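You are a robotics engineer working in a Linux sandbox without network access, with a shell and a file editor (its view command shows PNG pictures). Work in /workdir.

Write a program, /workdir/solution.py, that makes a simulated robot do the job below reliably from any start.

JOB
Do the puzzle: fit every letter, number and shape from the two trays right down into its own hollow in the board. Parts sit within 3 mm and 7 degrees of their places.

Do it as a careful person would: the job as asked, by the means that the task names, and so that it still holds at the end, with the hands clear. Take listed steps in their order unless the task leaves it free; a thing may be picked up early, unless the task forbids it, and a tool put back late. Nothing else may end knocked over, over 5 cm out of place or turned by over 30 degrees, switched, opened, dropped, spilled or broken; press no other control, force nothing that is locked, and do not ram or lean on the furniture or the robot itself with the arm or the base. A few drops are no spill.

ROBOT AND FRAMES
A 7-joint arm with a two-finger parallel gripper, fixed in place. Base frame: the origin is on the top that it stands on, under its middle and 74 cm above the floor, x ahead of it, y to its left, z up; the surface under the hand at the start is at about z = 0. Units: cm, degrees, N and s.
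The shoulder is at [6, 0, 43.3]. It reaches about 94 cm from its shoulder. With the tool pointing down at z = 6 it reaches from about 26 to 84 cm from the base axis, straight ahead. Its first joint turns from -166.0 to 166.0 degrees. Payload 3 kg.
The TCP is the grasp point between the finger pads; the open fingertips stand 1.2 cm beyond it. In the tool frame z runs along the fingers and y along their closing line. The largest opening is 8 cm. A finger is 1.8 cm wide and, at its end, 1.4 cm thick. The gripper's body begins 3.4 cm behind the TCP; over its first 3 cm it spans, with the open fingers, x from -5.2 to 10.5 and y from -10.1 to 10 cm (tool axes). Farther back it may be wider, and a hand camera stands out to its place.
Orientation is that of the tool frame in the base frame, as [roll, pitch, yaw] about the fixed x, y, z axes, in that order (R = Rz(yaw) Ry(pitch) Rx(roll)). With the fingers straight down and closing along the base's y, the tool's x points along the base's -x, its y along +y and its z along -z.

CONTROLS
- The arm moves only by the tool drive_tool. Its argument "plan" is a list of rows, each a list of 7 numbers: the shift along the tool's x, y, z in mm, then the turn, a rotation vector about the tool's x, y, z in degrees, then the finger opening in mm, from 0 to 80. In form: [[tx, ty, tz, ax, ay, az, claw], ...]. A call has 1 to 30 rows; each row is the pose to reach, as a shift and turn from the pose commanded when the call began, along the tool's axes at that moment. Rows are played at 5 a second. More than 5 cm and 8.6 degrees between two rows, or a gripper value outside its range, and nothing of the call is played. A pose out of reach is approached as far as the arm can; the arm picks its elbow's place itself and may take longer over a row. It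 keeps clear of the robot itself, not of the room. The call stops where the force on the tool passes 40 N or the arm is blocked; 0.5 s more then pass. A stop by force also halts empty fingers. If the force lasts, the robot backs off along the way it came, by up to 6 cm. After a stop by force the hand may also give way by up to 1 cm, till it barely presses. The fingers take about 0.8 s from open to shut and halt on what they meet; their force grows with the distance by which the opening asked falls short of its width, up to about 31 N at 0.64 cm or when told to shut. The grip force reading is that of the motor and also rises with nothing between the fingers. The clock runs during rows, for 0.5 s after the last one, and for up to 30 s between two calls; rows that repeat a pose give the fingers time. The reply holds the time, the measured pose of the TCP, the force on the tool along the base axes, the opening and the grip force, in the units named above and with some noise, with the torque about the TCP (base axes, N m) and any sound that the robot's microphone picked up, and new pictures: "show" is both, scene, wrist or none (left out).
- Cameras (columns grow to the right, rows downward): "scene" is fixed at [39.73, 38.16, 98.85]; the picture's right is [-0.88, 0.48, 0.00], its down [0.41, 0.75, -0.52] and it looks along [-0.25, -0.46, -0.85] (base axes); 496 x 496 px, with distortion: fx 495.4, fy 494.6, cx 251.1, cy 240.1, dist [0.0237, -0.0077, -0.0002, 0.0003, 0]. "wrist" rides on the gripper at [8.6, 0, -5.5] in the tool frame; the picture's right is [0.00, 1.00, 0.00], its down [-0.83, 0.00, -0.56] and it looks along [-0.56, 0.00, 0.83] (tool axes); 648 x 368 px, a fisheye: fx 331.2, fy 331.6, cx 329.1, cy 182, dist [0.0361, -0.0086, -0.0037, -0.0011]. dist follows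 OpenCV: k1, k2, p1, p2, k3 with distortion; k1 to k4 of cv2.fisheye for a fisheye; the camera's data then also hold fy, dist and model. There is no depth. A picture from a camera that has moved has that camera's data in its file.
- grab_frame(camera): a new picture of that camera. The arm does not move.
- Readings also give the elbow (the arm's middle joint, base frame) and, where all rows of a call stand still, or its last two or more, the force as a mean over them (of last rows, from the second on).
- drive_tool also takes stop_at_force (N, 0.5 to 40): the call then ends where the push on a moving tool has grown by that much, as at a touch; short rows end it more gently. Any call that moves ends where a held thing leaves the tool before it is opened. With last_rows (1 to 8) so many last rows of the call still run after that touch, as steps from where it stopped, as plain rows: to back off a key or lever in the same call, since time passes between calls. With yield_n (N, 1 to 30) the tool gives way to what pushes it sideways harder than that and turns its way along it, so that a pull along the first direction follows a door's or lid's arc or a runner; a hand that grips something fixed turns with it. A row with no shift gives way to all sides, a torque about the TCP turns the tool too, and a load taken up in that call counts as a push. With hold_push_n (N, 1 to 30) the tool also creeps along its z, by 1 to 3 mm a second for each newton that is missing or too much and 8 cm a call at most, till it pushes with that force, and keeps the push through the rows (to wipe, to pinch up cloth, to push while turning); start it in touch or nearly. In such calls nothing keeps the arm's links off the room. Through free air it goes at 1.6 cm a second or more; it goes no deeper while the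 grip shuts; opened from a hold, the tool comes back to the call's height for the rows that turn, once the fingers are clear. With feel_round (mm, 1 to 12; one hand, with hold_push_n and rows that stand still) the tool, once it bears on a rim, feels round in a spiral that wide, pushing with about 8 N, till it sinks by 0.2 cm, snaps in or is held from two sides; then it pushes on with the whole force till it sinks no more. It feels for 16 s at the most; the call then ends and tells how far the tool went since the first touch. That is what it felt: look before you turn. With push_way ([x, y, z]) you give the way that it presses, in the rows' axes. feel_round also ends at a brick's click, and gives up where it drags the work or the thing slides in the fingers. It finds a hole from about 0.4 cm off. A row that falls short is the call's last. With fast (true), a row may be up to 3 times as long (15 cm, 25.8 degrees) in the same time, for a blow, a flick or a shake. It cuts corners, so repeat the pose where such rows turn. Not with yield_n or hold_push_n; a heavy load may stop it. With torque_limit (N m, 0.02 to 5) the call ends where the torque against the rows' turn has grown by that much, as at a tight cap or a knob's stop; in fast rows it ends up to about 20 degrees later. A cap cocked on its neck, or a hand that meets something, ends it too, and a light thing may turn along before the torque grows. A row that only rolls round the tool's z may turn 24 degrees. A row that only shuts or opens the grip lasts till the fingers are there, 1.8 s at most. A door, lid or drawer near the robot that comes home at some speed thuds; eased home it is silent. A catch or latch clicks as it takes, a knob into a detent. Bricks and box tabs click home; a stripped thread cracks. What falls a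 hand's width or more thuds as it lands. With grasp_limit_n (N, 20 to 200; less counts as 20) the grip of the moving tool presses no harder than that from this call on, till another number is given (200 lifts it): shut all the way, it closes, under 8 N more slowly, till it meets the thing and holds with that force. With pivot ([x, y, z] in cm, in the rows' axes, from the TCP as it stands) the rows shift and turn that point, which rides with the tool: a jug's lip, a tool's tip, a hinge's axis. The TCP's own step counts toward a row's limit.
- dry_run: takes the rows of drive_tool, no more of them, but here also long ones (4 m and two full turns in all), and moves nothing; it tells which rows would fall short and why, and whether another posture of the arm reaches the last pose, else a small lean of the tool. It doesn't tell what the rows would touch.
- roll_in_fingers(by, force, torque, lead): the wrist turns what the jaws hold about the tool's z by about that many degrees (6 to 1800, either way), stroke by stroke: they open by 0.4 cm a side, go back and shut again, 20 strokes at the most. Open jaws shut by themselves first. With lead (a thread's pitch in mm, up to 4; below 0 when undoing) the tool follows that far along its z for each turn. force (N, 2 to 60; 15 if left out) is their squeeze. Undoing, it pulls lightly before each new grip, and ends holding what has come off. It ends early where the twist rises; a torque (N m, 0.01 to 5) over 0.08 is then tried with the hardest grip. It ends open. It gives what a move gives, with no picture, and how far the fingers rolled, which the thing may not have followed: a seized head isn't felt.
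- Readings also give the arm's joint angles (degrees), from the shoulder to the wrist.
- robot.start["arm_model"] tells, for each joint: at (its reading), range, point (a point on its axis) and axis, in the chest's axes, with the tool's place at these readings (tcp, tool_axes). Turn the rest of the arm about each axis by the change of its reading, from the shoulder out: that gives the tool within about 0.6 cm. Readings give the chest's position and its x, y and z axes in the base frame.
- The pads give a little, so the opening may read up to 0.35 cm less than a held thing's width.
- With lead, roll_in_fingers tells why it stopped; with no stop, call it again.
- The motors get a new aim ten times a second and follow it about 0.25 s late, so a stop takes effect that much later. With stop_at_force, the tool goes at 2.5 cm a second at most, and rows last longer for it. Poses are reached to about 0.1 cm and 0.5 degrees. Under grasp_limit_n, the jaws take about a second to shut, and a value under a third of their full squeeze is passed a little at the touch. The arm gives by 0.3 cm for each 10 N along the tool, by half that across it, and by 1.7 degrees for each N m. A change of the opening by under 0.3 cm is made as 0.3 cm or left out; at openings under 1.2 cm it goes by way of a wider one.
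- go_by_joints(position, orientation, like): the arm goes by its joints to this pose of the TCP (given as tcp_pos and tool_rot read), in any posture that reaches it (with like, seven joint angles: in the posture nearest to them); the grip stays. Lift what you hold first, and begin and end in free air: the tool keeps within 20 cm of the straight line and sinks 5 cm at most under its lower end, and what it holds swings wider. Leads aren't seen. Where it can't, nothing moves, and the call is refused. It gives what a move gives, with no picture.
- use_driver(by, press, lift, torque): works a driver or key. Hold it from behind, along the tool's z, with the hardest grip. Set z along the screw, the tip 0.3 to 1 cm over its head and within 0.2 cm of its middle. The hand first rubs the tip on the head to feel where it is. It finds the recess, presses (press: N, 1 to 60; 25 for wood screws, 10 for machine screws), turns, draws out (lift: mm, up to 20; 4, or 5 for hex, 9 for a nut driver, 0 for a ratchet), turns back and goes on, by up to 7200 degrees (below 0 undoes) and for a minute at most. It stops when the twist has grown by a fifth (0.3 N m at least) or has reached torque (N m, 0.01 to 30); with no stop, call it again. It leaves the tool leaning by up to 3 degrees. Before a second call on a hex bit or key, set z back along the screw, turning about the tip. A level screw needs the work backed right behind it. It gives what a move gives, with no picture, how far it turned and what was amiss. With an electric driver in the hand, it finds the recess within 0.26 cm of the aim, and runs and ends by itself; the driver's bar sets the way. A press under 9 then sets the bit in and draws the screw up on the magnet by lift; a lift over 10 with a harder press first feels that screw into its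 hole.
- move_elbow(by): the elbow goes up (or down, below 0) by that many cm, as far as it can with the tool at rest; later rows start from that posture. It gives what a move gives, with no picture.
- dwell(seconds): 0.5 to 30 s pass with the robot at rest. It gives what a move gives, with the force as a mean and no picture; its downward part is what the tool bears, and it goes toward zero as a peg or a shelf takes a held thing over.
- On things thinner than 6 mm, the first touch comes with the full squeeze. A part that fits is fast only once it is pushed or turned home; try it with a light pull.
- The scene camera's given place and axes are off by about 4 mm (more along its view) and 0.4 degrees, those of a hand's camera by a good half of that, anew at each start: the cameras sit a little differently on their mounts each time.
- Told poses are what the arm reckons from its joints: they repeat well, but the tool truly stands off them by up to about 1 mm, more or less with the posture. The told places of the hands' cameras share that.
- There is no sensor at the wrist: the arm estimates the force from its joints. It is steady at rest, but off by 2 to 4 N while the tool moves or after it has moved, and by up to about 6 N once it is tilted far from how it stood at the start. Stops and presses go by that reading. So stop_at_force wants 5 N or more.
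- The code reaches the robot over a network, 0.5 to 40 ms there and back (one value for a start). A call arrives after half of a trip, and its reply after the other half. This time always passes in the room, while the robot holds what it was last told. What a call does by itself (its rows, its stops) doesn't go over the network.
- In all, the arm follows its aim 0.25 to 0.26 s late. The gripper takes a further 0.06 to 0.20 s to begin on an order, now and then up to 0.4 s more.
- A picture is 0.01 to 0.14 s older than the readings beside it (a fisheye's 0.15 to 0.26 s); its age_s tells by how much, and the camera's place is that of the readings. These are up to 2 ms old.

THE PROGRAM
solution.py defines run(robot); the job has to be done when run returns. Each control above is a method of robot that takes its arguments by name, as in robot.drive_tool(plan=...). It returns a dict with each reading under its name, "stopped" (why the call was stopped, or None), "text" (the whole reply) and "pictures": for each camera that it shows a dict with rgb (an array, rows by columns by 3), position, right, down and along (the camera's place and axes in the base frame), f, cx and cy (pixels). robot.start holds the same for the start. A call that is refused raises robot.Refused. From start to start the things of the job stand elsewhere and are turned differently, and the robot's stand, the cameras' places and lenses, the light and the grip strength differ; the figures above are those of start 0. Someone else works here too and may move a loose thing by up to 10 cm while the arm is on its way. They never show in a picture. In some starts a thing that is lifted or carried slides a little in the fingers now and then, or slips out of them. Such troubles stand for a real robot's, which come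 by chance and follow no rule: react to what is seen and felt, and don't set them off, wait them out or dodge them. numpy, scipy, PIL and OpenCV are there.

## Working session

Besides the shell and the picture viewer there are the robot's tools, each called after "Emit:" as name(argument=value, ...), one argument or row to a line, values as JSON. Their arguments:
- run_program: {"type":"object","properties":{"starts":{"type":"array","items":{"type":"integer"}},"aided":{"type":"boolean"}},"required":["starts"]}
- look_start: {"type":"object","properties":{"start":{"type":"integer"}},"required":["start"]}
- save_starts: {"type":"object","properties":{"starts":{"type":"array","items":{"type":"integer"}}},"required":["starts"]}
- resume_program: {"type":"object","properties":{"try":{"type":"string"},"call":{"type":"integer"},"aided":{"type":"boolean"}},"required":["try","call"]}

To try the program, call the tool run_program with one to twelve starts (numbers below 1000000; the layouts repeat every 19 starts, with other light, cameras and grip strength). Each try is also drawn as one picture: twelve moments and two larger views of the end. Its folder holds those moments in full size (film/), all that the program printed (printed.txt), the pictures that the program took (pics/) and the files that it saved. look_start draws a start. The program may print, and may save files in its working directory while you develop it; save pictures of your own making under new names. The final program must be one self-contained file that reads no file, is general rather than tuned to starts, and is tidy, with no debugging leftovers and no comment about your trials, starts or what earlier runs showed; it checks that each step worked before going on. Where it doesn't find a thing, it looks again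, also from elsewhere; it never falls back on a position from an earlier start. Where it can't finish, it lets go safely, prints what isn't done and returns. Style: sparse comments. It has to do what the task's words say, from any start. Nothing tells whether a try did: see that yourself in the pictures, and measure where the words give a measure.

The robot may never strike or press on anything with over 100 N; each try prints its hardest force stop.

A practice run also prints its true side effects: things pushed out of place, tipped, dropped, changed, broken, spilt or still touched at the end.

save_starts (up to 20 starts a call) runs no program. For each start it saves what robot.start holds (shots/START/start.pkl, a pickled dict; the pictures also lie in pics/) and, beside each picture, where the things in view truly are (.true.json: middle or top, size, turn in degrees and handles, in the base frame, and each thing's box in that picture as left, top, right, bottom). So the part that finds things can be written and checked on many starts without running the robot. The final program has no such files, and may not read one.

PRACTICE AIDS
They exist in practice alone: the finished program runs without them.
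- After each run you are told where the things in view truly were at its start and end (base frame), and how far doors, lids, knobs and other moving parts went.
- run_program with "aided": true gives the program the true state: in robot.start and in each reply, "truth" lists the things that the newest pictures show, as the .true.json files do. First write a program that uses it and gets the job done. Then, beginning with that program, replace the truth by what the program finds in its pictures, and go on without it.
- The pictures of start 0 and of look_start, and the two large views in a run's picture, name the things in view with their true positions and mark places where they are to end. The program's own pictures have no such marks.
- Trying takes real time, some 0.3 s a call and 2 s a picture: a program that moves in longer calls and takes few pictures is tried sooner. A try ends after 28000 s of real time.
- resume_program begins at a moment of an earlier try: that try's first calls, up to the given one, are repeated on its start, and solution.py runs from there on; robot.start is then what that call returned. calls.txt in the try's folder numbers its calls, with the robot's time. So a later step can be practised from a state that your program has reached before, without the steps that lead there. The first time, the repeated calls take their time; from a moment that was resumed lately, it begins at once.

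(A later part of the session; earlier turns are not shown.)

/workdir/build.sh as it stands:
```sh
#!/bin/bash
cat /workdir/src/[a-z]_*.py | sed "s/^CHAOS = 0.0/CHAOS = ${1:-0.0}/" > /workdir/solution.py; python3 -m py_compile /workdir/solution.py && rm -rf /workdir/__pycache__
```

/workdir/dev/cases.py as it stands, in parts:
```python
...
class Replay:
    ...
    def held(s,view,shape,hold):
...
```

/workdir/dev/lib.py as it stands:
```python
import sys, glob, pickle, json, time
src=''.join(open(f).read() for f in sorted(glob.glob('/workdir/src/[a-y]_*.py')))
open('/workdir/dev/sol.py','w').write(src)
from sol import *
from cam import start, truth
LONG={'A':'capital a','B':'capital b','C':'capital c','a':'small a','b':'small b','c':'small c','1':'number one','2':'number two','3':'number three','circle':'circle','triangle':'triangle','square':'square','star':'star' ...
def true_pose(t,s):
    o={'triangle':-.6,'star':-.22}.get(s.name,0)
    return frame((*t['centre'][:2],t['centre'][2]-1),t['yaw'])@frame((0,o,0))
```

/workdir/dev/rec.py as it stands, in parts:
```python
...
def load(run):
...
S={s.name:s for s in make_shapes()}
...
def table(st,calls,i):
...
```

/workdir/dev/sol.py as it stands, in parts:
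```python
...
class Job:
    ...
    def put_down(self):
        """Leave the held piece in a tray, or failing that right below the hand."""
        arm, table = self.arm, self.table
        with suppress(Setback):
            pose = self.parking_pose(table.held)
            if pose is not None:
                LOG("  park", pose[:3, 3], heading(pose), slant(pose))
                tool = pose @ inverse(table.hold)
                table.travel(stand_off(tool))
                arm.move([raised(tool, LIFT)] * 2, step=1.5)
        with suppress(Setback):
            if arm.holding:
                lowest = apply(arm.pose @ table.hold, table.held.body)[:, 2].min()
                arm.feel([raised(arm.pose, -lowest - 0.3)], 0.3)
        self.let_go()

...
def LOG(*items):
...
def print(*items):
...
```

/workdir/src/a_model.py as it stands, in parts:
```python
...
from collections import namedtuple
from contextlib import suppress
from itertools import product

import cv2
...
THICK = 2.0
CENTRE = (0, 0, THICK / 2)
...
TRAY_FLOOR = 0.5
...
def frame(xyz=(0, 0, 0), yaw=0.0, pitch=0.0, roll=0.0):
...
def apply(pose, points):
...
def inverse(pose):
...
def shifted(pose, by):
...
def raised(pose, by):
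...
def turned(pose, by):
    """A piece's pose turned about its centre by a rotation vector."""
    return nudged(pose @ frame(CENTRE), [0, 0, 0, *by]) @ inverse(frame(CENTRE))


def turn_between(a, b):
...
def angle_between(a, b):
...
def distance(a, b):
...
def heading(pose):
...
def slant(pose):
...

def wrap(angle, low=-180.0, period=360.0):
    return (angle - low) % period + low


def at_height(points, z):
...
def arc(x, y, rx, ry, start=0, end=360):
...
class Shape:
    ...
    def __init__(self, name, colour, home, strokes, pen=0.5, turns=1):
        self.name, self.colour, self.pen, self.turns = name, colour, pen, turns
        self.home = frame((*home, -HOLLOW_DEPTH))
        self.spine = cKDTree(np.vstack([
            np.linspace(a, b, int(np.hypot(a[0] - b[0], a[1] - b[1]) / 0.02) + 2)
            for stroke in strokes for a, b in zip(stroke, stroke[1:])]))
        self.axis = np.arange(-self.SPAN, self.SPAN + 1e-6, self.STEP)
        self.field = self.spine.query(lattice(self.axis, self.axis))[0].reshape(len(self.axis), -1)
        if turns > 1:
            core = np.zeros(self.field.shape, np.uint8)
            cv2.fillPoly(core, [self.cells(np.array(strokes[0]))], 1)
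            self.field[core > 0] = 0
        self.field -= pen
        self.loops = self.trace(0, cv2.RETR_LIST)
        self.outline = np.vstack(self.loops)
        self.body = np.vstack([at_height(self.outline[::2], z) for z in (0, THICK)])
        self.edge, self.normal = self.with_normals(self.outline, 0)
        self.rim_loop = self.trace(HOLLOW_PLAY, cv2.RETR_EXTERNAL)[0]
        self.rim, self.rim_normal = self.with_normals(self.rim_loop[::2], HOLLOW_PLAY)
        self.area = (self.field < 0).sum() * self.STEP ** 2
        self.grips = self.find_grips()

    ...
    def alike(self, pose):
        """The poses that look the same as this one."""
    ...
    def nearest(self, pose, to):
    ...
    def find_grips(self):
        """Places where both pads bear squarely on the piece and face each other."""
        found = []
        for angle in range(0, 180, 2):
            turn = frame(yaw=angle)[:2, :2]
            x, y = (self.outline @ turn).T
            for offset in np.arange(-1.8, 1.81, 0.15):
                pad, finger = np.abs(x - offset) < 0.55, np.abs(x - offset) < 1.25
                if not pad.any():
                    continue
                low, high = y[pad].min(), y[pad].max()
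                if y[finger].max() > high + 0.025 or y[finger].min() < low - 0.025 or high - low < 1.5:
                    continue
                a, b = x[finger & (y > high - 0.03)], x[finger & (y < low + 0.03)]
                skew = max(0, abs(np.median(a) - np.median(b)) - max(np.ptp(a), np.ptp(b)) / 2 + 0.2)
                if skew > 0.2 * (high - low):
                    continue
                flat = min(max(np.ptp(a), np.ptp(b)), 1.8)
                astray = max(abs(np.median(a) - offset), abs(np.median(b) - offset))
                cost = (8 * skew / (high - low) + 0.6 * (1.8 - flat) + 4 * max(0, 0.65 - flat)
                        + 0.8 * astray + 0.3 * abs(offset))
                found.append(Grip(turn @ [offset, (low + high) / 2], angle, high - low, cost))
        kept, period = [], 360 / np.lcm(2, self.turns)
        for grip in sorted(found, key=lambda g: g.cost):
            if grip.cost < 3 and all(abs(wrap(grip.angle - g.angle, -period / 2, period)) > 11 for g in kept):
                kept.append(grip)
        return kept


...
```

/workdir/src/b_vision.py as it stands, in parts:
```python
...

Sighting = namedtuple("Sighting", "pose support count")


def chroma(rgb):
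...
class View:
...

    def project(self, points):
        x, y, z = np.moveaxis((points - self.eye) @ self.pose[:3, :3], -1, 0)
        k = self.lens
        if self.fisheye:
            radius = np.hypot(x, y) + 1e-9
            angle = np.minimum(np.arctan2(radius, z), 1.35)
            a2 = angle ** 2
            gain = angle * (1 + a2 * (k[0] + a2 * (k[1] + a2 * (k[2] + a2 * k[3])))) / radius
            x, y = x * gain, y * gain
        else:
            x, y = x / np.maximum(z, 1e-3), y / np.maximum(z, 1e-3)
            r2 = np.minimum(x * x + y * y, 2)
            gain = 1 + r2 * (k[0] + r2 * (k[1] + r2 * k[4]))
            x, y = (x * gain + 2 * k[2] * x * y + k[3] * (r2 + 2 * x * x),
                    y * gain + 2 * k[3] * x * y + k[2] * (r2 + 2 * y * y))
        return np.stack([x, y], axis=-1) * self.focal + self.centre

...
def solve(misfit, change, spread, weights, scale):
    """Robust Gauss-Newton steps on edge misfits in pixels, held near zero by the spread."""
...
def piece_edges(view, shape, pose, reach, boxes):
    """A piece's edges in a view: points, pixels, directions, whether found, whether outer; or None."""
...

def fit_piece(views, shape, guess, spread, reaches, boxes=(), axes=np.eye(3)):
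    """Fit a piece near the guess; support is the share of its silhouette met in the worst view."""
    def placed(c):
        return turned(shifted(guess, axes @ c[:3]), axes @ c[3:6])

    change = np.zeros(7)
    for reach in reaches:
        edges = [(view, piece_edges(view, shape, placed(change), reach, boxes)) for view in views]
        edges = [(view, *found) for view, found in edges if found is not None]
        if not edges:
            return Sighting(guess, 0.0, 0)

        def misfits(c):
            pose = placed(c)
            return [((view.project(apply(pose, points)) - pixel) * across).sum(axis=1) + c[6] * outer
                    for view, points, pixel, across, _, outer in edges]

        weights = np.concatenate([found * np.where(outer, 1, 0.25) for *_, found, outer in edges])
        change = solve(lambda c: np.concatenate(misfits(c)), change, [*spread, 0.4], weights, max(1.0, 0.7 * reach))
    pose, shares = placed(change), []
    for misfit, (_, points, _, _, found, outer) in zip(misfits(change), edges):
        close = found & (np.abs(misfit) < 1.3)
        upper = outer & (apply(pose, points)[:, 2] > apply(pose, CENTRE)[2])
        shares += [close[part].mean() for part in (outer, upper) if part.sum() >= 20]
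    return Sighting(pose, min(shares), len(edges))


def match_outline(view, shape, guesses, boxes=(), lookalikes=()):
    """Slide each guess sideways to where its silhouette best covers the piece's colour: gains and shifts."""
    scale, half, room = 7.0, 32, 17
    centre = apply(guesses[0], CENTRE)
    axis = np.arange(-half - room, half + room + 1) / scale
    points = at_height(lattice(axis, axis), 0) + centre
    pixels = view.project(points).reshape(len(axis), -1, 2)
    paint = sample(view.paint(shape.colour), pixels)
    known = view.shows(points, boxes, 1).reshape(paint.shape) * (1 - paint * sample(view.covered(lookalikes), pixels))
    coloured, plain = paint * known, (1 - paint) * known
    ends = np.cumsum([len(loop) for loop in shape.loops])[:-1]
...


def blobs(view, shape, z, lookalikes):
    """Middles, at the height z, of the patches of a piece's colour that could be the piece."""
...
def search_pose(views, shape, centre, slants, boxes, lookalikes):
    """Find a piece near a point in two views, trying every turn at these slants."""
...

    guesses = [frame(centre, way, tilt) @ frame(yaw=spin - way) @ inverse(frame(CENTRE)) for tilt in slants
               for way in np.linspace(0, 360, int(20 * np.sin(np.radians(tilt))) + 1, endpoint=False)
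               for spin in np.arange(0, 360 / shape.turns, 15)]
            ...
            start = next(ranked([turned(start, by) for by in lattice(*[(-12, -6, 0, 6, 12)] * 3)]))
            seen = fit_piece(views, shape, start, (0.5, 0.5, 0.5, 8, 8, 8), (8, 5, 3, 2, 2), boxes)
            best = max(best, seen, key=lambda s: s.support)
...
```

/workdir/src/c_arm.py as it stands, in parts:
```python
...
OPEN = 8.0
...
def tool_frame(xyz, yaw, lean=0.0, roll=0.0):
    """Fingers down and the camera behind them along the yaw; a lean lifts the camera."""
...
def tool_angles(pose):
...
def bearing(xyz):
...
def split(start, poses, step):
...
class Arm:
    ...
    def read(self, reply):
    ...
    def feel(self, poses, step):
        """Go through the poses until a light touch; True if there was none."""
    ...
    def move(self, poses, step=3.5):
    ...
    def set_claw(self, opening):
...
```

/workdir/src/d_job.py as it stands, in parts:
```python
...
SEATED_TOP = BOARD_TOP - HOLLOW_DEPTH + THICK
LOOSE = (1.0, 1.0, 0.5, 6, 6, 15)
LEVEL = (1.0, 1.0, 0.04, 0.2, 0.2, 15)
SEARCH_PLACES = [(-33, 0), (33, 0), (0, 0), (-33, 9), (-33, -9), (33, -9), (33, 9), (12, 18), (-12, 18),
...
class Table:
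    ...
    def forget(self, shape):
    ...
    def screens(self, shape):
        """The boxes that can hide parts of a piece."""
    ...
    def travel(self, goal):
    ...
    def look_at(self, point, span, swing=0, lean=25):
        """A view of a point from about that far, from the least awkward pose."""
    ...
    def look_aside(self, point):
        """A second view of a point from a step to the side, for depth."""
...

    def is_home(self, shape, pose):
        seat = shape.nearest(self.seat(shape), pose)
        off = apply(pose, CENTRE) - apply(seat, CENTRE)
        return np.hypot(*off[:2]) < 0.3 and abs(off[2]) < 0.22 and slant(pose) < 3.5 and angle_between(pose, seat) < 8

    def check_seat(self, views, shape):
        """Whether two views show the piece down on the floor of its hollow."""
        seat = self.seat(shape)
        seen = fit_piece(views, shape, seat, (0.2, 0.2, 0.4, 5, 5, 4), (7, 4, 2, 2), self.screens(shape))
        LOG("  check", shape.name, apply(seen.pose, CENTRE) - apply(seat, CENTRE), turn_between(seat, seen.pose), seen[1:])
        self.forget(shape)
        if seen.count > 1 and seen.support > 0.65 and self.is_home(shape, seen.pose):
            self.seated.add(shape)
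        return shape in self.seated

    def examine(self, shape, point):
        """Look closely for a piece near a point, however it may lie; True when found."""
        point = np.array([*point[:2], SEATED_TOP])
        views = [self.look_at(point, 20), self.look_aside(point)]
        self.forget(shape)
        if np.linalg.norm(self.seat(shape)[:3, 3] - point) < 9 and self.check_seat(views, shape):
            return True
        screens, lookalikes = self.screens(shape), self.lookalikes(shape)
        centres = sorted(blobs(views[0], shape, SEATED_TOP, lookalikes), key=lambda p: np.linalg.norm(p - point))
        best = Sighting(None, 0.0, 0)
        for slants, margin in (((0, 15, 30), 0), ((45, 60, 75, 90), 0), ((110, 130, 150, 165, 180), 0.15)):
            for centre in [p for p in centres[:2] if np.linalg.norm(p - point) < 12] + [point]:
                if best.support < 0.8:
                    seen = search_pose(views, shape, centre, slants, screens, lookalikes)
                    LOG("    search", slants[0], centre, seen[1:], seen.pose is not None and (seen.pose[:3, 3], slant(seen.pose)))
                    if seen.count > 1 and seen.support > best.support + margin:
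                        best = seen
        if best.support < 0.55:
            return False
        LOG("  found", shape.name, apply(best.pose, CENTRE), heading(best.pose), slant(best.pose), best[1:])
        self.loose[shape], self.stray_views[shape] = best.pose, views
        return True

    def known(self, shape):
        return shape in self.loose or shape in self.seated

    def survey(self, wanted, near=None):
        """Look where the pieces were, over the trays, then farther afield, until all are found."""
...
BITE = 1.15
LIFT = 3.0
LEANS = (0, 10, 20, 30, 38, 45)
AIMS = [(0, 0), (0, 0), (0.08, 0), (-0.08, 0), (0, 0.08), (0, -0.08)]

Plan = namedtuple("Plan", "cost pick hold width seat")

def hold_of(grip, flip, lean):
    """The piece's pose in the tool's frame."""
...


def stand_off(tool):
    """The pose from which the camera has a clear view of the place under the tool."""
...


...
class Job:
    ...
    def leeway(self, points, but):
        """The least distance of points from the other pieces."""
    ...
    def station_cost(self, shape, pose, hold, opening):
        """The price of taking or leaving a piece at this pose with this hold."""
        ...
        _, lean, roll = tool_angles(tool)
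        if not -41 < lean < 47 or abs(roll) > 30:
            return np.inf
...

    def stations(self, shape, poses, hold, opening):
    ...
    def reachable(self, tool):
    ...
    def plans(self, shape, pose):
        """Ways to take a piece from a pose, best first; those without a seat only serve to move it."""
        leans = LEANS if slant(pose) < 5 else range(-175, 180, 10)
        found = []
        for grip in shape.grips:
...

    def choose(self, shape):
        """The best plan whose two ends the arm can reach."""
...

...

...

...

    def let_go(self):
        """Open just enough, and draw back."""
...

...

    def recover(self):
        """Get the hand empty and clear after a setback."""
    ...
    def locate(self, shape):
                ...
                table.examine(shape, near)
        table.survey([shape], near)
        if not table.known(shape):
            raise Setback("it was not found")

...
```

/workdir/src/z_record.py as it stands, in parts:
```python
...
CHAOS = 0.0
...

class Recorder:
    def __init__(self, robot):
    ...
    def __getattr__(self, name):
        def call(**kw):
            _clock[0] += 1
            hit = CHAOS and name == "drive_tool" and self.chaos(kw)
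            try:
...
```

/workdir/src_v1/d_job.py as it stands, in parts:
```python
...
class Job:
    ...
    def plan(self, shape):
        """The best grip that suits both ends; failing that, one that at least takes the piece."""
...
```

View /workdir/start0/pics/000_scene.png

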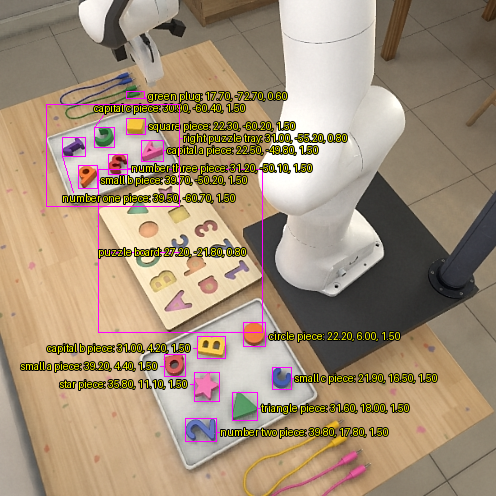

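```bash
cd /workdir; cp -r src src_v2; python3 - <<'EOF'
import re
def sub(path, old, new):
    s=open(path).read()
    assert s.count(old)==1, (path, old, s.count(old))
    open(path,'w').write(s.replace(old,new))
A,B,C,D='src/a_model.py','src/b_vision.py','src/c_arm.py','src/d_job.py'
sub(A,'from contextlib import suppress\n','from contextlib import suppress\nfrom copy import copy\n')
sub(A,'''        self.field -= pen
''','''        self.field -= pen
        self.reversible = any(np.abs(self.field - np.flip(self.field, axis)).max() < 0.08 for axis in (0, 1))
''')
sub(A,'''def wrap(angle,''','''def on_edge(pose):
    return 55 < slant(pose) < 125


def wrap(angle,''')
sub(B,'''    def project(self, points):
''','''    def displaced(self, pixels):
        view = copy(self)
        view.centre = self.centre + pixels
        return view

    def project(self, points):
''')
s=open(B).read()
a=s.index('def fit_piece('); b=s.index('def match_outline(')
s=s[:a]+'''def fit_piece(views, shape, guess, spread, reaches, boxes=(), axes=np.eye(3)):
    """Fit a piece near the guess; support is the share of its silhouette met in the worst view."""
    def placed(c):
        return turned(shifted(guess, axes @ c[:3]), axes @ c[3:6])

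    def aligned(c):
        # Told camera places differ slightly from posture to posture.
        return views[:1] + [view.displaced(by) for view, by in zip(views[1:], c[7:].reshape(-1, 2))]

    spread = [*spread, 0.4] + [0.7, 0.7] * (len(views) - 1)
    change = np.zeros(len(spread))
    for reach in reaches:
        edges = [piece_edges(view, shape, placed(change), reach, boxes) for view in aligned(change)]
        edges = [(k, *found) for k, found in enumerate(edges) if found is not None]
        if not edges:
            return Sighting(guess, 0.0, 0)

        def misfits(c):
            pose, now = placed(c), aligned(c)
            return [((now[k].project(apply(pose, points)) - pixel) * across).sum(axis=1) + c[6] * outer
                    for k, points, pixel, across, _, outer in edges]

        weights = np.concatenate([found * np.where(outer, 1, 0.25) for *_, found, outer in edges])
        change = solve(lambda c: np.concatenate(misfits(c)), change, spread, weights, max(1.0, 0.7 * reach))
    pose, shares = placed(change), []
    for misfit, (_, points, _, _, found, outer) in zip(misfits(change), edges):
        close = found & (np.abs(misfit) < 1.3)
        upper = outer & (apply(pose, points)[:, 2] > apply(pose, CENTRE)[2])
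        shares += [close[part].mean() for part in (outer, upper) if part.sum() >= 20]
    return Sighting(pose, min(shares), len(edges))


'''+s[b:]
open(B,'w').write(s)
EOF
cd dev; python3 - <<'EOF'
from rec import *
print({n:s.reversible for n,s in S.items()})
import re
for run in ('008_start3','008_start6'):
    st,calls=load(run)
    log=open(glob.glob(f'/workdir/runs/{run}*')[0]+'/log.txt').read().split('\n')
    for l in log:
        w=l.split()
        if len(w)>2 and w[1]=='check':
            i=int(w[0]); name=w[2]
            ids=[k for k in range(1,i+1) if calls[k-1][0]=='grab_frame'][-2:]
            T=table(st,calls,ids[-1]); s=S[name]
            vs=[view(calls,k,T.mount) for k in ids]
            seat=T.seat(s)
            seen=fit_piece(vs,s,seat,(0.2, 0.2, 0.4, 5, 5, 4), (7, 4, 2, 2), T.screens(s))
            hi=apply(seen.pose,at_height(s.outline,0))[:,2].max()-seat[2,3]
            print(run,i,name,np.round(apply(seen.pose,CENTRE)-apply(seat,CENTRE),2),round(slant(seen.pose),1),'hi',round(hi,2),round(seen.support,2),seen.count,'| old',w[-2])
EOF
```

```text
{'A': True, 'B': False, 'C': True, 'a': True, 'b': False, 'c': True, '1': False, '2': False, '3': False, 'circle': True, 'triangle': True, 'square': True, 'star': True}
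008_start3 75 2 [ 0.06 -0.01 -0.06] 0.6 hi -0.03 0.97 2 | old [0.97
008_start3 158 3 [-0.06 -0.   -0.01] 1.1 hi 0.04 0.96 2 | old [0.25
008_start3 166 3 [ 0.01  0.01 -0.02] 1.2 hi 0.02 0.93 2 | old [0.93
008_start3 189 star [ 0.06 -0.01  0.01] 0.7 hi 0.04 1.0 2 | old [0.98
008_start3 232 square [-0.01  0.02 -0.07] 0.4 hi -0.06 1.0 2 | old [1.00
008_start3 255 a [-0.03  0.    0.02] 0.1 hi 0.03 0.94 2 | old [0.93
008_start3 338 c [0.09 0.   0.03] 1.2 hi 0.07 0.9 2 | old [0.90
008_start3 346 c [-0.   -0.02 -0.03] 1.8 hi 0.03 0.99 2 | old [0.99
008_start3 366 b [-0.07 -0.05 -1.  ] 4.8 hi -0.84 0.69 2 | old [0.66
008_start3 398 b [-0.01 -0.05 -0.01] 0.1 hi -0.0 0.96 2 | old [0.89
008_start3 421 triangle [ 0.06 -0.02 -0.04] 0.3 hi -0.03 1.0 2 | old [1.00
008_start3 464 circle [ 0.01 -0.   -0.07] 0.7 hi -0.05 1.0 2 | old [0.97
008_start3 507 A [ 0.11 -0.   -0.  ] 0.0 hi 0.0 1.0 2 | old [0.74
008_start3 670 C [ 0.02  0.01 -0.02] 0.2 hi -0.01 0.99 2 | old [0.99
008_start3 676 A [0.03 0.03 0.05] 0.5 hi 0.08 1.0 2 | old [1.00
008_start3 676 C [-0.    0.05  0.03] 1.3 hi 0.1 1.0 2 | old [1.00
008_start3 676 a [-0.01 -0.   -0.01] 0.3 hi 0.0 1.0 2 | old [1.00
008_start3 676 b [-0.    0.   -0.07] 0.6 hi -0.05 1.0 2 | old [1.00
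008_start3 676 c [-0.06 -0.05  0.01] 1.7 hi 0.06 1.0 2 | old [1.00
008_start3 676 2 [ 0.05 -0.   -0.05] 0.6 hi -0.03 1.0 2 | old [1.00
008_start3 676 3 [ 0.01  0.   -0.06] 1.5 hi 0.01 0.98 2 | old [0.98
008_start3 676 circle [-0.01  0.01 -0.01] 2.0 hi 0.07 0.99 2 | old [0.99
008_start3 676 triangle [-0.01  0.02 -0.07] 1.8 hi 0.01 1.0 2 | old [1.00
008_start3 676 square [-0.05  0.01 -0.12] 2.3 hi -0.01 1.0 2 | old [1.00
008_start3 676 star [-0.03 -0.08 -0.07] 0.7 hi -0.04 1.0 2 | old [1.00
008_start3 762 1 [-0.05  0.01 -0.07] 0.6 hi -0.05 0.99 2 | old [0.99
008_start3 832 A [0.05 0.02 0.02] 1.0 hi 0.08 1.0 2 | old [1.00
008_start3 832 C [-0.01  0.06  0.07] 1.1 hi 0.13 1.0 2 | old [1.00
008_start3 832 a [-0.   -0.03  0.01] 0.7 hi 0.04 1.0 2 | old [1.00
008_start3 832 b [-0.   -0.02 -0.03] 0.6 hi -0.01 1.0 2 | old [1.00
008_start3 832 c [-0.06 -0.06  0.04] 2.0 hi 0.11 0.98 2 | old [1.00
008_start3 832 1 [-0.06  0.    0.01] 0.6 hi 0.03 1.0 2 | old [1.00
008_start3 832 2 [ 0.07 -0.01 -0.02] 0.6 hi 0.0 1.0 2 | old [1.00
008_start3 832 3 [ 0.03 -0.01  0.01] 1.9 hi 0.1 0.99 2 | old [0.99
008_start3 832 circle [0.   0.02 0.03] 1.9 hi 0.1 1.0 2 | old [1.00
008_start3 832 triangle [-0.01  0.06 -0.03] 1.8 hi 0.05 1.0 2 | old [1.00
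008_start3 832 square [-0.02  0.03 -0.08] 2.4 hi 0.03 1.0 2 | old [1.00
008_start3 832 star [ 0.01 -0.05  0.01] 1.1 hi 0.06 1.0 2 | old [1.00
008_start3 912 A [0.05 0.01 0.06] 0.3 hi 0.08 1.0 2 | old [1.00
008_start3 912 C [ 0.05  0.02 -0.06] 0.6 hi -0.03 1.0 2 | old [1.00
008_start3 912 a [ 0.   -0.02  0.01] 0.4 hi 0.02 0.99 2 | old [0.99
008_start3 912 b [-0.01 -0.02 -0.04] 1.5 hi 0.02 1.0 2 | old [1.00
008_start3 912 c [-0.02 -0.01 -0.06] 2.3 hi 0.01 1.0 2 | old [0.99
008_start3 912 1 [-0.06  0.02 -0.02] 1.0 hi 0.01 1.0 2 | old [0.99
008_start3 912 2 [ 0.06 -0.04 -0.01] 1.6 hi 0.06 0.99 2 | old [0.97
008_start3 912 3 [ 0.03  0.01 -0.07] 1.9 hi 0.01 0.95 2 | old [0.92
008_start3 912 circle [ 0.   -0.07 -0.19] 0.4 hi -0.18 1.0 2 | old [1.00
008_start3 912 triangle [-0.04 -0.06 -0.19] 0.8 hi -0.15 1.0 2 | old [1.00
008_start3 912 square [-0.07  0.02 -0.2 ] 1.1 hi -0.15 1.0 2 | old [1.00
008_start3 912 star [-0.05 -0.08 -0.13] 0.5 hi -0.11 1.0 2 | old [1.00
008_start3 924 triangle [0.01 0.04 0.01] 2.7 hi 0.13 1.0 2 | old [1.00
008_start3 930 star [ 0.   -0.07 -0.09] 0.8 hi -0.05 1.0 2 | old [1.00
008_start6 50 1 [-0.12 -0.03 -0.05] 1.5 hi 0.0 1.0 2 | old [1.00
008_start6 133 3 [ 0.05  0.02 -0.08] 1.0 hi -0.05 0.98 2 | old [0.95
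008_start6 153 star [-0.08  0.05 -0.89] 4.0 hi -0.73 0.59 2 | old [0.58
008_start6 176 star [-0.05 -0.03 -0.15] 0.8 hi -0.12 0.97 2 | old [0.54
008_start6 184 star [-0.05  0.05 -0.13] 1.2 hi -0.08 1.0 2 | old [1.00
008_start6 236 square [-0.02  0.03 -0.09] 0.5 hi -0.07 1.0 2 | old [1.00
008_start6 259 a [-0.03 -0.01  0.02] 1.7 hi 0.1 0.96 2 | old [0.97
008_start6 328 c [ 0.04 -0.02 -0.01] 0.7 hi 0.01 0.97 2 | old [0.96
008_start6 371 b [-0.07 -0.02 -0.05] 1.3 hi 0.0 0.99 2 | old [0.99
008_start6 414 triangle [ 0.01  0.03 -0.03] 0.6 hi -0.01 0.99 2 | old [0.99
008_start6 469 circle [-0.09  0.   -0.1 ] 0.7 hi -0.08 1.0 2 | old [0.55
008_start6 477 circle [-0.09  0.05 -0.08] 0.9 hi -0.04 1.0 2 | old [0.99
008_start6 520 A [ 0.01 -0.03 -0.01] 1.5 hi 0.06 1.0 2 | old [0.96
008_start6 553 B [ 0.02  0.06 -0.88] 2.8 hi -0.76 0.62 2 | old [0.55
008_start6 576 B [-0.02 -0.02 -0.06] 1.4 hi 0.01 1.0 2 | old [0.95
008_start6 619 C [-0.03  0.01 -0.06] 0.8 hi -0.02 0.99 2 | old [0.99
008_start6 625 A [ 0.03  0.04 -0.07] 0.9 hi -0.02 1.0 1 | old [1.00
008_start6 625 B [ 0.03 -0.08 -0.09] 2.5 hi 0.02 1.0 1 | old [1.00
008_start6 625 C [-0.02 -0.02  0.01] 1.5 hi 0.08 0.98 2 | old [1.00
008_start6 625 a [ 0.03  0.07 -0.01] 0.8 hi 0.02 0.98 2 | old [0.96
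008_start6 625 b [-0.04 -0.01 -0.13] 2.5 hi -0.05 1.0 2 | old [0.99
008_start6 625 c [-0.03 -0.02  0.02] 2.2 hi 0.09 1.0 2 | old [1.00
008_start6 625 1 [-0.05  0.02 -0.06] 1.3 hi -0.03 0.99 2 | old [0.99
008_start6 625 3 [ 0.03  0.01 -0.08] 2.2 hi 0.01 1.0 2 | old [1.00
008_start6 625 circle [-0.01  0.02 -0.05] 3.0 hi 0.06 1.0 2 | old [0.99
008_start6 625 triangle [-0.01  0.01 -0.04] 2.3 hi 0.07 1.0 2 | old [0.95
008_start6 625 square [ 0.02  0.01 -0.1 ] 3.1 hi 0.04 1.0 2 | old [1.00
008_start6 625 star [-0.05 -0.01 -0.03] 1.3 hi 0.02 1.0 2 | old [1.00
008_start6 631 A [ 0.05 -0.11 -0.1 ] 1.3 hi -0.03 1.0 2 | old [1.00
008_start6 637 B [ 0.05 -0.11 -0.08] 2.3 hi 0.05 1.0 2 | old [1.00
008_start6 643 circle [-0.05  0.03 -0.06] 1.3 hi -0.01 1.0 2 | old [1.00
008_start6 686 2 [ 0.05 -0.01 -0.04] 0.8 hi 0.0 0.93 2 | old [0.94
008_start6 692 A [ 0.03  0.05 -0.08] 0.9 hi -0.02 1.0 1 | old [1.00
008_start6 692 B [ 0.04 -0.07 -0.12] 2.3 hi -0.01 1.0 1 | old [1.00
008_start6 692 C [-0.02 -0.02 -0.03] 1.7 hi 0.06 0.99 2 | old [0.98
008_start6 692 a [ 0.03  0.08 -0.02] 0.9 hi 0.01 0.98 2 | old [0.98
008_start6 692 b [-0.05 -0.01 -0.13] 2.6 hi -0.06 1.0 2 | old [0.99
008_start6 692 c [-0.04 -0.02  0.  ] 2.3 hi 0.08 0.98 2 | old [0.98
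008_start6 692 1 [-0.05  0.03 -0.06] 1.1 hi -0.03 1.0 2 | old [1.00
008_start6 692 2 [ 0.02 -0.01 -0.12] 0.8 hi -0.09 1.0 2 | old [1.00
008_start6 692 3 [ 0.02  0.   -0.08] 2.2 hi 0.02 0.99 2 | old [1.00
008_start6 692 circle [-0.01  0.01 -0.07] 2.5 hi 0.02 1.0 2 | old [0.95
008_start6 692 triangle [-0.04 -0.   -0.1 ] 2.1 hi -0.0 1.0 2 | old [0.95
008_start6 692 square [ 0.01  0.01 -0.12] 3.1 hi 0.02 1.0 2 | old [1.00
008_start6 692 star [-0.06 -0.03 -0.06] 1.7 hi 0.0 1.0 2 | old [0.95
008_start6 698 A [-0.04 -0.08 -0.04] 0.7 hi -0.01 0.99 2 | old [1.00
008_start6 704 B [ 0.01 -0.11 -0.15] 1.7 hi -0.06 1.0 2 | old [0.99
008_start6 710 c [-0.05  0.01  0.03] 2.3 hi 0.1 0.99 2 | old [1.00
008_start6 716 circle [-0.07  0.03 -0.05] 1.0 hi -0.01 1.0 2 | old [1.00
```

```bash
cd /workdir; grep -h -A12 '"right puzzle tray"' shots/0/pics/000_scene.true.json | head -5 | cut -c1-600; python3 - <<'EOF'
import json,glob,numpy as np
for n in (0,1,2,3,4,5):
    th={}
    for f in glob.glob(f'/workdir/shots/{n}/pics/*.true.json'):
        for t in json.load(open(f))['things']: th.setdefault(t['name'],t)
    for side in ('left','right'):
        t=th.get(side+' puzzle tray')
        if not t: continue
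        a=np.radians(t['yaw']); R=np.array([[np.cos(a),np.sin(a)],[-np.sin(a),np.cos(a)]])
        ps=[R@(np.array(p['centre'][:2])-t['centre'][:2]) for k,p in th.items() if 'piece' in k]
        print(n,side,t['size'],[p.round(1).tolist() for p in ps if np.abs(p).max()<15])
EOF
```

```text
{"time_s": 0.0, "things": [{"name": "puzzle board", "centre": [27.2, -21.8, 0.8], "size": [36.0, 23.6, 1.6], "yaw": -86.0, "tilt": 0, "foot_top_z": [0.0, 1.6], "box": [98, 169, 262, 332]}, {"name": "capital a piece", "centre": [22.5, -49.8, 1.5], "size": [4.6, 5.4, 2.0], "yaw": -67.0, "tilt": 0, "foot_top_z": [0.5, 2.5], "box": [141, 140, 163, 161]}, {"name": "capital b piece", "centre": [31.0, 4.2, 1.5], "size": [3.8, 5.4, 2.0], "yaw": -128.0, "tilt": 0, "foot_top_z": [0.5, 2.5], "box": [197, 336, 225, 358]}, {"name": "capital c piece", "centre": [30.9, -60.4, 1.5], "size": [4.2, 5.4, 2.0], "
0 right [24.0, 28.0, 1.5] [[-5.3, -8.6], [5.2, -0.0], [-5.2, 8.6], [5.4, 8.6], [-5.1, 0.1], [5.2, -8.6]]
1 right [24.0, 28.0, 1.5] [[-5.2, -8.6], [5.2, -0.0], [-5.1, 8.6], [5.4, 8.6], [-5.1, 0.0], [5.2, -8.7]]
2 left [24.0, 28.0, 1.5] [[6.9, -0.2], [6.7, 8.1], [-5.6, -9.1], [-6.7, 8.8], [5.0, -8.8], [-7.0, 0.6], [0.0, 4.8]]
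4 left [24.0, 28.0, 1.5] [[6.9, 0.0], [6.6, 8.3], [-5.5, -9.0], [-6.8, 8.8], [5.0, -8.8], [-7.0, 0.5], [-0.1, 4.8]]
4 right [24.0, 28.0, 1.5] [[-5.2, -8.6], [5.2, -0.1], [-5.2, 8.5], [5.3, 8.6], [-5.2, 0.1], [5.2, -8.6]]
5 right [24.0, 28.0, 1.5] [[-5.3, -8.6], [5.2, -0.0], [-5.3, 8.5], [5.3, 8.6], [-5.1, 0.0], [5.2, -8.6]]
```

```bash
cd /workdir; cat > dev/ed.py <<'EOF'
A,B,C,D=['/workdir/src/'+n for n in ('a_model.py','b_vision.py','c_arm.py','d_job.py')]
Z='/workdir/src/z_record.py'
def sub(path, old, new):
    s=open(path).read()
    assert s.count(old)==1, (path, old, s.count(old))
    open(path,'w').write(s.replace(old,new))
def span(path, first, last, new):
    s=open(path).read()
    assert s.count(first)==1 and s.count(last)>=1, (first,last)
    a=s.index(first); b=s.index(last,a+1)
    open(path,'w').write(s[:a]+new+s[b:])
EOF
cd dev; python3 - <<'EOF'
from ed import *
span(D,'    def is_home(self','    def known(self','''    def is_home(self, shape, pose):
        seat = shape.nearest(self.seat(shape), pose)
        heights = apply(pose, at_height(shape.outline, 0))[:, 2] - seat[2, 3]
        return (np.hypot(*(apply(pose, CENTRE) - apply(seat, CENTRE))[:2]) < 0.3 and angle_between(pose, seat) < 8
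                and heights.max() < 0.3 and heights.mean() > -0.35)

    def check_seat(self, views, shape):
        """Whether the piece is seen down on the floor of its hollow; it takes two views the first time."""
        seat, needed = self.seat(shape), 1 if shape in self.seated else 2
        seen = fit_piece(views, shape, seat, (0.2, 0.2, 0.4, 5, 5, 4), (7, 4, 2, 2), self.screens(shape))
        LOG("  check", shape.name, apply(seen.pose, CENTRE) - apply(seat, CENTRE), turn_between(seat, seen.pose), seen[1:])
        self.forget(shape)
        if seen.count >= needed and seen.support > 0.7 and self.is_home(shape, seen.pose):
            self.seated.add(shape)
        return shape in self.seated

    def search_near(self, views, shape, point, slant_sets):
        """The best fit of a piece near a point; the sets of slants are tried until one fits well."""
        screens, lookalikes = self.screens(shape), self.lookalikes(shape)
        centres = sorted(blobs(views[0], shape, point[2], lookalikes), key=lambda p: np.linalg.norm(p - point))
        centres = [p for p in centres[:2] if np.linalg.norm(p - point) < 12] + [point]
        best = Sighting(None, 0.0, 0)
        for slants, centre in product(slant_sets, centres):
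            if best.support < 0.87:
                seen = search_pose(views, shape, centre, slants, screens, lookalikes)
                LOG("    search", slants[0], centre, seen[1:], seen.pose is not None and (seen.pose[:3, 3], slant(seen.pose)))
                if seen.count > 1 and seen.support > best.support + 0.03:
                    best = seen
        if best.pose is not None and not shape.reversible:
            # Some pieces look almost the same turned over.
            over = fit_piece(views, shape, turned(best.pose, 180 * best.pose[:3, 0]), ANYHOW, (5, 3, 2, 2), screens)
            LOG("    over", over[1:])
            best = max(best, over, key=lambda seen: seen.support - 0.02 * (slant(seen.pose) > 90))
        return best

    def examine(self, shape, point):
        """Look closely for a piece near a point, however it may lie; True when found."""
        point = np.array([*point[:2], SEATED_TOP])
        views = [self.look_at(point, 20), self.look_aside(point)]
        self.forget(shape)
        if np.linalg.norm(self.seat(shape)[:3, 3] - point) < 9 and self.check_seat(views, shape):
            return True
        best = self.search_near(views, shape, point, [LYING, STANDING] + [OVERTURNED] * (not shape.reversible))
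        if best.support > 0.4 and on_edge(best.pose):
            # Which face is which shows only from the side.
            point, normal = apply(best.pose, CENTRE), best.pose[:3, 2]
            swing = wrap(np.degrees(np.arctan2(normal[1], normal[0])) - bearing(point), -90, 180)
            self.loose[shape] = best.pose
            with suppress(Setback):
                sides = [self.look_at(point, 18, swing, 0), self.look_aside(point)]
                again = self.search_near(sides, shape, point, [STANDING])
                if again.support > 0.55:
                    best, views = again, sides
            self.forget(shape)
        if best.support < 0.55:
            return False
        LOG("  found", shape.name, apply(best.pose, CENTRE), heading(best.pose), slant(best.pose), best[1:])
        self.loose[shape], self.stray_views[shape] = best.pose, views
        return True

''')
sub(D,'''LOOSE = (1.0, 1.0, 0.5, 6, 6, 15)
''','''LYING, STANDING, OVERTURNED = (0, 15, 30, 45), (60, 75, 90, 105, 120), (135, 150, 165, 180)
''')
sub(B,'''Sighting = namedtuple("Sighting", "pose support count")
''','''Sighting = namedtuple("Sighting", "pose support count")
ANYHOW = (0.5, 0.5, 0.5, 8, 8, 8)
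''')
sub(B,'start, (0.5, 0.5, 0.5, 8, 8, 8), (8','start, ANYHOW, (8')
sub(B,'''@ inverse(frame(CENTRE)) for tilt in slants
''','''@ inverse(frame(CENTRE))
               for tilt in slants if tilt <= 90 or not shape.reversible
''')

span(D,'def hold_of(','def stand_off(','''def edge_holds(shape, pose):
    """Holds across a piece's outline, each as its pose in the tool's frame, a width and a price."""
    leans = LEANS if slant(pose) < 5 else range(-175, 180, 10)
    for grip, flip, lean in product(shape.grips, [0] if shape.turns % 2 == 0 else [0, 180], leans):
        t = np.radians(lean)
        above = 1.2 * abs(np.cos(t)) + 0.9 * abs(np.sin(t)) - BITE
        tcp = (0.2 * np.clip(lean / 20, -1, 1), 0, THICK + above if abs(lean) <= 90 else -above)
        tool = frame((*grip.middle, 0), grip.angle + flip) @ tool_frame(tcp, 0, lean)
        yield inverse(tool), grip.width, grip.cost + max(0, abs(lean) - 45) / 4


def face_holds(shape, pose):
    """Holds by both faces, at the top of a piece that stands on its edge."""
    normal = pose[:3, 2]
    level = np.cross(normal, [0, 0, 1]) / np.hypot(*normal[:2])
    upright = turned(pose, level * (slant(pose) - 90))
    spine = apply(upright, at_height(shape.spine.data, THICK / 2))
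    aside = (spine - spine.mean(axis=0)) @ level
    best = (spine[:, 2] - 0.5 * np.abs(aside)).argmax()
    tcp = spine[best] - np.clip(aside[best], -0.3, 0.3) * level + (0, 0, shape.pen - 0.8)
    for turn, lean in product((0, 180), (0, 12, 25)):
        tool = tool_frame(tcp, np.degrees(np.arctan2(level[1], level[0])) + turn, lean)
        yield inverse(tool) @ upright, THICK, -2.0


def by_faces(hold):
    return abs(hold[1, 2]) > 0.7


def fall_way(pose):
    """The way that a standing piece has to fall to land on its underside."""
    return np.array([*-pose[:2, 2], 0]) / np.hypot(*pose[:2, 2])


''')
span(D,'''        leans = LEANS if slant(pose) < 5 else range(-175, 180, 10)
        found = []''','    def choose(','''        found = []
        for hold, width, price in [*edge_holds(shape, pose), *(face_holds(shape, pose) if on_edge(pose) else ())]:
            picks = []
            for like in [pose] if by_faces(hold) else shape.alike(pose):
                # The pads square up a piece that is rolled against them a little.
                yaw, _, roll = tool_angles(like @ inverse(hold))
                picks.append(turned(like, frame(yaw=yaw)[:3, 0] * -np.clip(roll, -10, 10)))
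            picks = self.stations(shape, picks, hold, width + 1.0)[:3]
            seats = picks and self.stations(shape, shape.alike(self.table.seat(shape)), hold, width + 0.7)[:3]
            for (cost, pick), (more, seat) in product(picks, [*seats, (DETOUR, None)]):
                found.append(Plan(price + cost + more, pick, hold, width, seat))
        return sorted(found, key=lambda plan: plan.cost)

''')
sub(D,'LIFT = 3.0\n','LIFT = 3.0\nDETOUR = 7.0\n')

span(D,'    def let_go(self):','    def recover(self):','''    def let_go(self, topple=False):
        """Open just enough, and draw back; a piece left standing can be pushed over on the way."""
        arm, table, tool = self.arm, self.table, self.arm.pose
        shape, pose = table.held, tool @ table.hold
        self.last_seen[shape] = apply(pose, CENTRE)
        table.held = None
        arm.set_claw(max(arm.opening, arm.claw + 0.75) + 0.75)
        if topple:
            way = fall_way(pose)
            self.last_seen[shape] += 3.3 * way
            arm.move([raised(tool, 1.1)], step=1.0)
            arm.set_claw(THICK + 4.0)
            for ahead, up in ((1.9, 1.1), (3.5, 1.7), (5.2, 1.7)):
                arm.move([shifted(tool, ahead * way + (0, 0, up))], step=0.4)
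            tool = arm.pose
        arm.move([raised(tool, LIFT)], step=1.0)
        arm.claw = OPEN
        arm.move([stand_off(tool)])

    def parking_poses(self, shape, lean):
        """Free places in the trays for the held piece with the tool at this lean, best first."""
        table, options = self.table, []
        places = at_height(np.array(list(table.tray_places.values())).reshape(-1, 2), 0)
        sides = apply(inverse(table.board), places)[:, 0] > 0
        for (place, side), yaw in product(zip(places, sides), range(0, 360, 30)):
            pose = tool_frame((0, 0, 0), yaw, lean) @ table.hold
            spot = place - 3.3 * fall_way(pose) if by_faces(table.hold) else place
            body = apply(pose, shape.body)
            pose = shifted(pose, (*(spot - body.mean(axis=0))[:2], TRAY_FLOOR - body[:, 2].min()))
            cost = self.station_cost(shape, pose, table.hold, self.arm.opening + 0.8)
            if np.isfinite(cost):
                ring = place + at_height(np.array(arc(0, 0, 2.7, 2.7)), TRAY_FLOOR + 1)
                crowded = 2 - self.leeway(np.vstack([apply(pose, shape.body), ring]), shape)
                outlying = np.linalg.norm(spot - places[sides == side].mean(axis=0)) * (slant(pose) > 30)
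                if crowded < 1.5:
                    options.append((cost + crowded + (outlying / 7) ** 2 + distance(pose, self.arm.pose) / 40, pose))
        return [pose for _, pose in sorted(options, key=lambda option: option[0])]

    def parking_pose(self, shape):
        """Where the held piece can be left as flat as the hold allows, if possible with a way on from there."""
        hold = self.table.hold
        leans = sorted(range(-40, 46, 3), key=lambda lean: slant(tool_frame((0, 0, 0), 0, lean) @ hold))
        for lean in [tool_angles(self.arm.pose)[1]] if by_faces(hold) else leans:
            first = None
            for pose in self.parking_poses(shape, lean)[:10]:
                if self.reachable(pose @ inverse(hold)):
                    first = pose if first is None else first
                    if slant(pose) > 5 or any(plan.seat is not None for plan in self.plans(shape, pose)[:1]):
                        return pose
            if first is not None:
                return first
        return None

    def put_down(self):
        """Leave the held piece in a tray, or failing that right below the hand."""
        arm, table, parked = self.arm, self.table, False
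        with suppress(Setback):
            pose = self.parking_pose(table.held)
            if pose is not None:
                LOG("  park", pose[:3, 3], heading(pose), slant(pose), tool_angles(pose @ inverse(table.hold)))
                tool = pose @ inverse(table.hold)
                table.travel(stand_off(tool))
                arm.move([raised(tool, LIFT)] * 2, step=1.5)
                parked = True
        with suppress(Setback):
            if arm.holding:
                lowest = apply(arm.pose @ table.hold, table.held.body)[:, 2].min()
                arm.feel([raised(arm.pose, TRAY_FLOOR + 0.5 - lowest), raised(arm.pose, -lowest - 0.3)][not parked:], 0.3)
        self.let_go(topple=parked and arm.holding and by_faces(table.hold))

''')
sub(D,'''        table.survey([shape], near)
        if not table.known(shape):
''','''        table.survey([shape], near)
        if not table.known(shape) and not table.examine(shape, table.seat(shape)[:3, 3]):
''')
sub(D,'''        if not -41 < lean < 47 or abs(roll) > 30:''','''        if not -41 < lean < 47 or abs(roll) > 30:''')
EOF
grep -n "LOOSE" ../src/*.py
```

```text
(no output)
```

```bash
cd /workdir/dev; python3 - <<'EOF'
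from ed import *
sub(D,"arm.feel([raised(arm.pose, TRAY_FLOOR + 0.5 - lowest), raised(arm.pose, -lowest - 0.3)][not parked:], 0.3)","arm.feel([raised(arm.pose, -lowest - 0.3)], 0.3)")
sub(D,'''            for ahead, up in ((1.9, 1.1), (3.5, 1.7), (5.2, 1.7)):
                arm.move([shifted(tool, ahead * way + (0, 0, up))], step=0.4)
''','''            arm.move([shifted(tool, ahead * way + (0, 0, up)) for ahead, up in ((1.9, 1.1), (3.5, 1.7), (5.2, 1.7))], 0.4)
''')
sub(D,'''                yaw, _, roll = tool_angles(like @ inverse(hold))
                picks.append(turned(like, frame(yaw=yaw)[:3, 0] * -np.clip(roll, -10, 10)))
''','''                yaw, lean, roll = tool_angles(like @ inverse(hold))
                if lean > -15:
                    picks.append(turned(like, frame(yaw=yaw)[:3, 0] * -np.clip(roll, -10, 10)))
''')
sub(Z,"hit = CHAOS and name","hit = CHAOS > 0 and name")
sub(Z,'''class Recorder:''','''_fit_in, _plans, _let_go, _fall = Job.fit_in, Job.plans, Job.let_go, fall_way
_done, _wrong = set(), set()


def _chaos_plans(self, shape, pose):
    found = _plans(self, shape, pose)
    if shape.name not in _done:
        steep = [p for p in found if tool_angles(p.pick @ inverse(p.hold))[1] > 37]
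        self.arm.robot.rng.shuffle(steep)
        return [p._replace(seat=None) for p in steep] + found
    return found


def _chaos_put(self):
    arm, table, shape, rng = self.arm, self.table, self.table.held, self.arm.robot.rng
    if shape.name in _done:
        return _put(self)
    _done.add(shape.name)
    for lean in range(-40, -10, 3):
        for pose in self.parking_poses(shape, lean)[:10]:
            tool = raised(pose, rng.uniform(0.2, 2.5)) @ inverse(table.hold)
            if self.reachable(tool):
                table.travel(stand_off(tool))
                arm.move([raised(tool, LIFT), tool])
                LOG("CHAOS stand", shape.name, slant(pose), tool[2, 3])
                return _let_go(self)
    _put(self)


def _chaos_let_go(self, topple=False):
    global fall_way
    shape = self.table.held
    if topple and not shape.reversible and shape.name not in _wrong and CHAOS < -1.5:
        _wrong.add(shape.name)
        LOG("CHAOS wrong way", shape.name)
        fall_way = lambda pose: -_fall(pose)
    try:
        _let_go(self, topple)
    finally:
        fall_way = _fall


if CHAOS < 0:
    _put = Job.put_down
    Job.plans, Job.put_down, Job.let_go = _chaos_plans, _chaos_put, _chaos_let_go


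class Recorder:''')
EOF
cd ..; ./build.sh -1; cd dev; python3 plantest.py 0 1 5
```

```text
0 1:3.9/20 2:2.2/30 3:0.9/20 star:0.8/20 square:0.2/20 a:1.5/20 c:2.2/30 b:0.9/20 triangle:0.1/20 circle:1.3/30 A:0.8/20 B:0.5/20 C:1.4/10 2s
1 1:0.9/20 2:1.7/20 3:2.8/38 star:1.8/45 square:0.8/38 a:0.6/20 c:2.5/20 b:0.9/20 triangle:0.5/20 circle:0.6/20 A:3.2/30 B:1.2/20 C:1.9/20 2s
5 1:1.9/20 2:5.5/20 3:3.2/45 star:1.8/45 square:0.8/38 a:1.1/10 c:1.9/30 b:1.8/10 triangle:0.2/20 circle:0.6/20 A:1.0/20 B:0.9/20 C:1.9/20 2s
```

Emit:
run_program(
  starts=[21],
  aided=true,
)

```text
start 21: the program ran to its end; ended at 2532 s after 1625 calls; force stops 0; side effects: none; picture: runs/009_start21/film.png
truly, at the start (base frame, cm): puzzle board middle [33.6, 8.3, 0.8], turned -94.0 degrees; capital a piece middle [22.4, -19.7, 1.5], turned -70.0 degrees; capital b piece middle [28.7, 34.3, 1.5], turned -130.0 degrees; capital c piece middle [30.3, -30.6, 1.5], turned -42.0 degrees; small a piece middle [37.0, 34.2, 1.5], turned -109.0 degrees; small b piece middle [39.5, -20.8, 1.5], turned -61.0 degrees; small c piece middle [20.2, 47.1, 1.5], turned -150.0 degrees; number one piece middle [38.9, -31.2, 1.5], turned -79.0 degrees; number two piece middle [38.1, 47.6, 1.5], turned -119.0 degrees; number three piece middle [31.0, -20.3, 1.5], turned -50.0 degrees; circle piece middle [20.1, 36.5, 1.5], turned -92.0 degrees; triangle piece middle [29.9, 48.2, 1.5], turned -71.0 degrees; square piece middle [21.7, -30.0, 1.5], turned -125.0 degrees; star piece middle [33.9, 41.0, 1.5], turned -80.0 degrees; right puzzle tray middle [30.6, -25.4, 0.8], turned -94.0 degrees
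truly, at the end (base frame, cm): puzzle board middle [33.6, 8.3, 0.8], turned -94.0 degrees; capital b piece middle [41.5, 14.7, 2.0], turned -94.0 degrees; capital c piece middle [41.0, 8.2, 2.0], turned -94.0 degrees; number one piece middle [32.4, -20.1, 1.5], turned -127.0 degrees; circle piece middle [37.1, 1.4, 2.0], turned -53.0 degrees; triangle piece middle [35.7, -5.8, 2.0], turned 146.0 degrees; square piece middle [29.2, 2.0, 2.0], turned 176.0 degrees; star piece middle [28.3, -4.6, 2.0], turned -130.0 degrees; right puzzle tray middle [30.6, -25.4, 0.8], turned -94.0 degrees; green lead middle [29.1, -44.0, 0.3]; green plug middle [17.7, -42.7, 0.6], turned -90.0 degrees; green plug middle [17.7, -45.3, 0.6], turned -90.0 degrees; blue lead middle [29.1, -50.0, 0.3]; blue plug middle [17.7, -48.7, 0.6], turned -90.0 degrees; blue plug middle [17.7, -51.3, 0.6], turned -90.0 degrees
b: a pose was out of reach
triangle: a pose was out of reach
circle: it needs another grip
C: the fingers met something on the way down
Not in their hollows: 1
cpu 572
```

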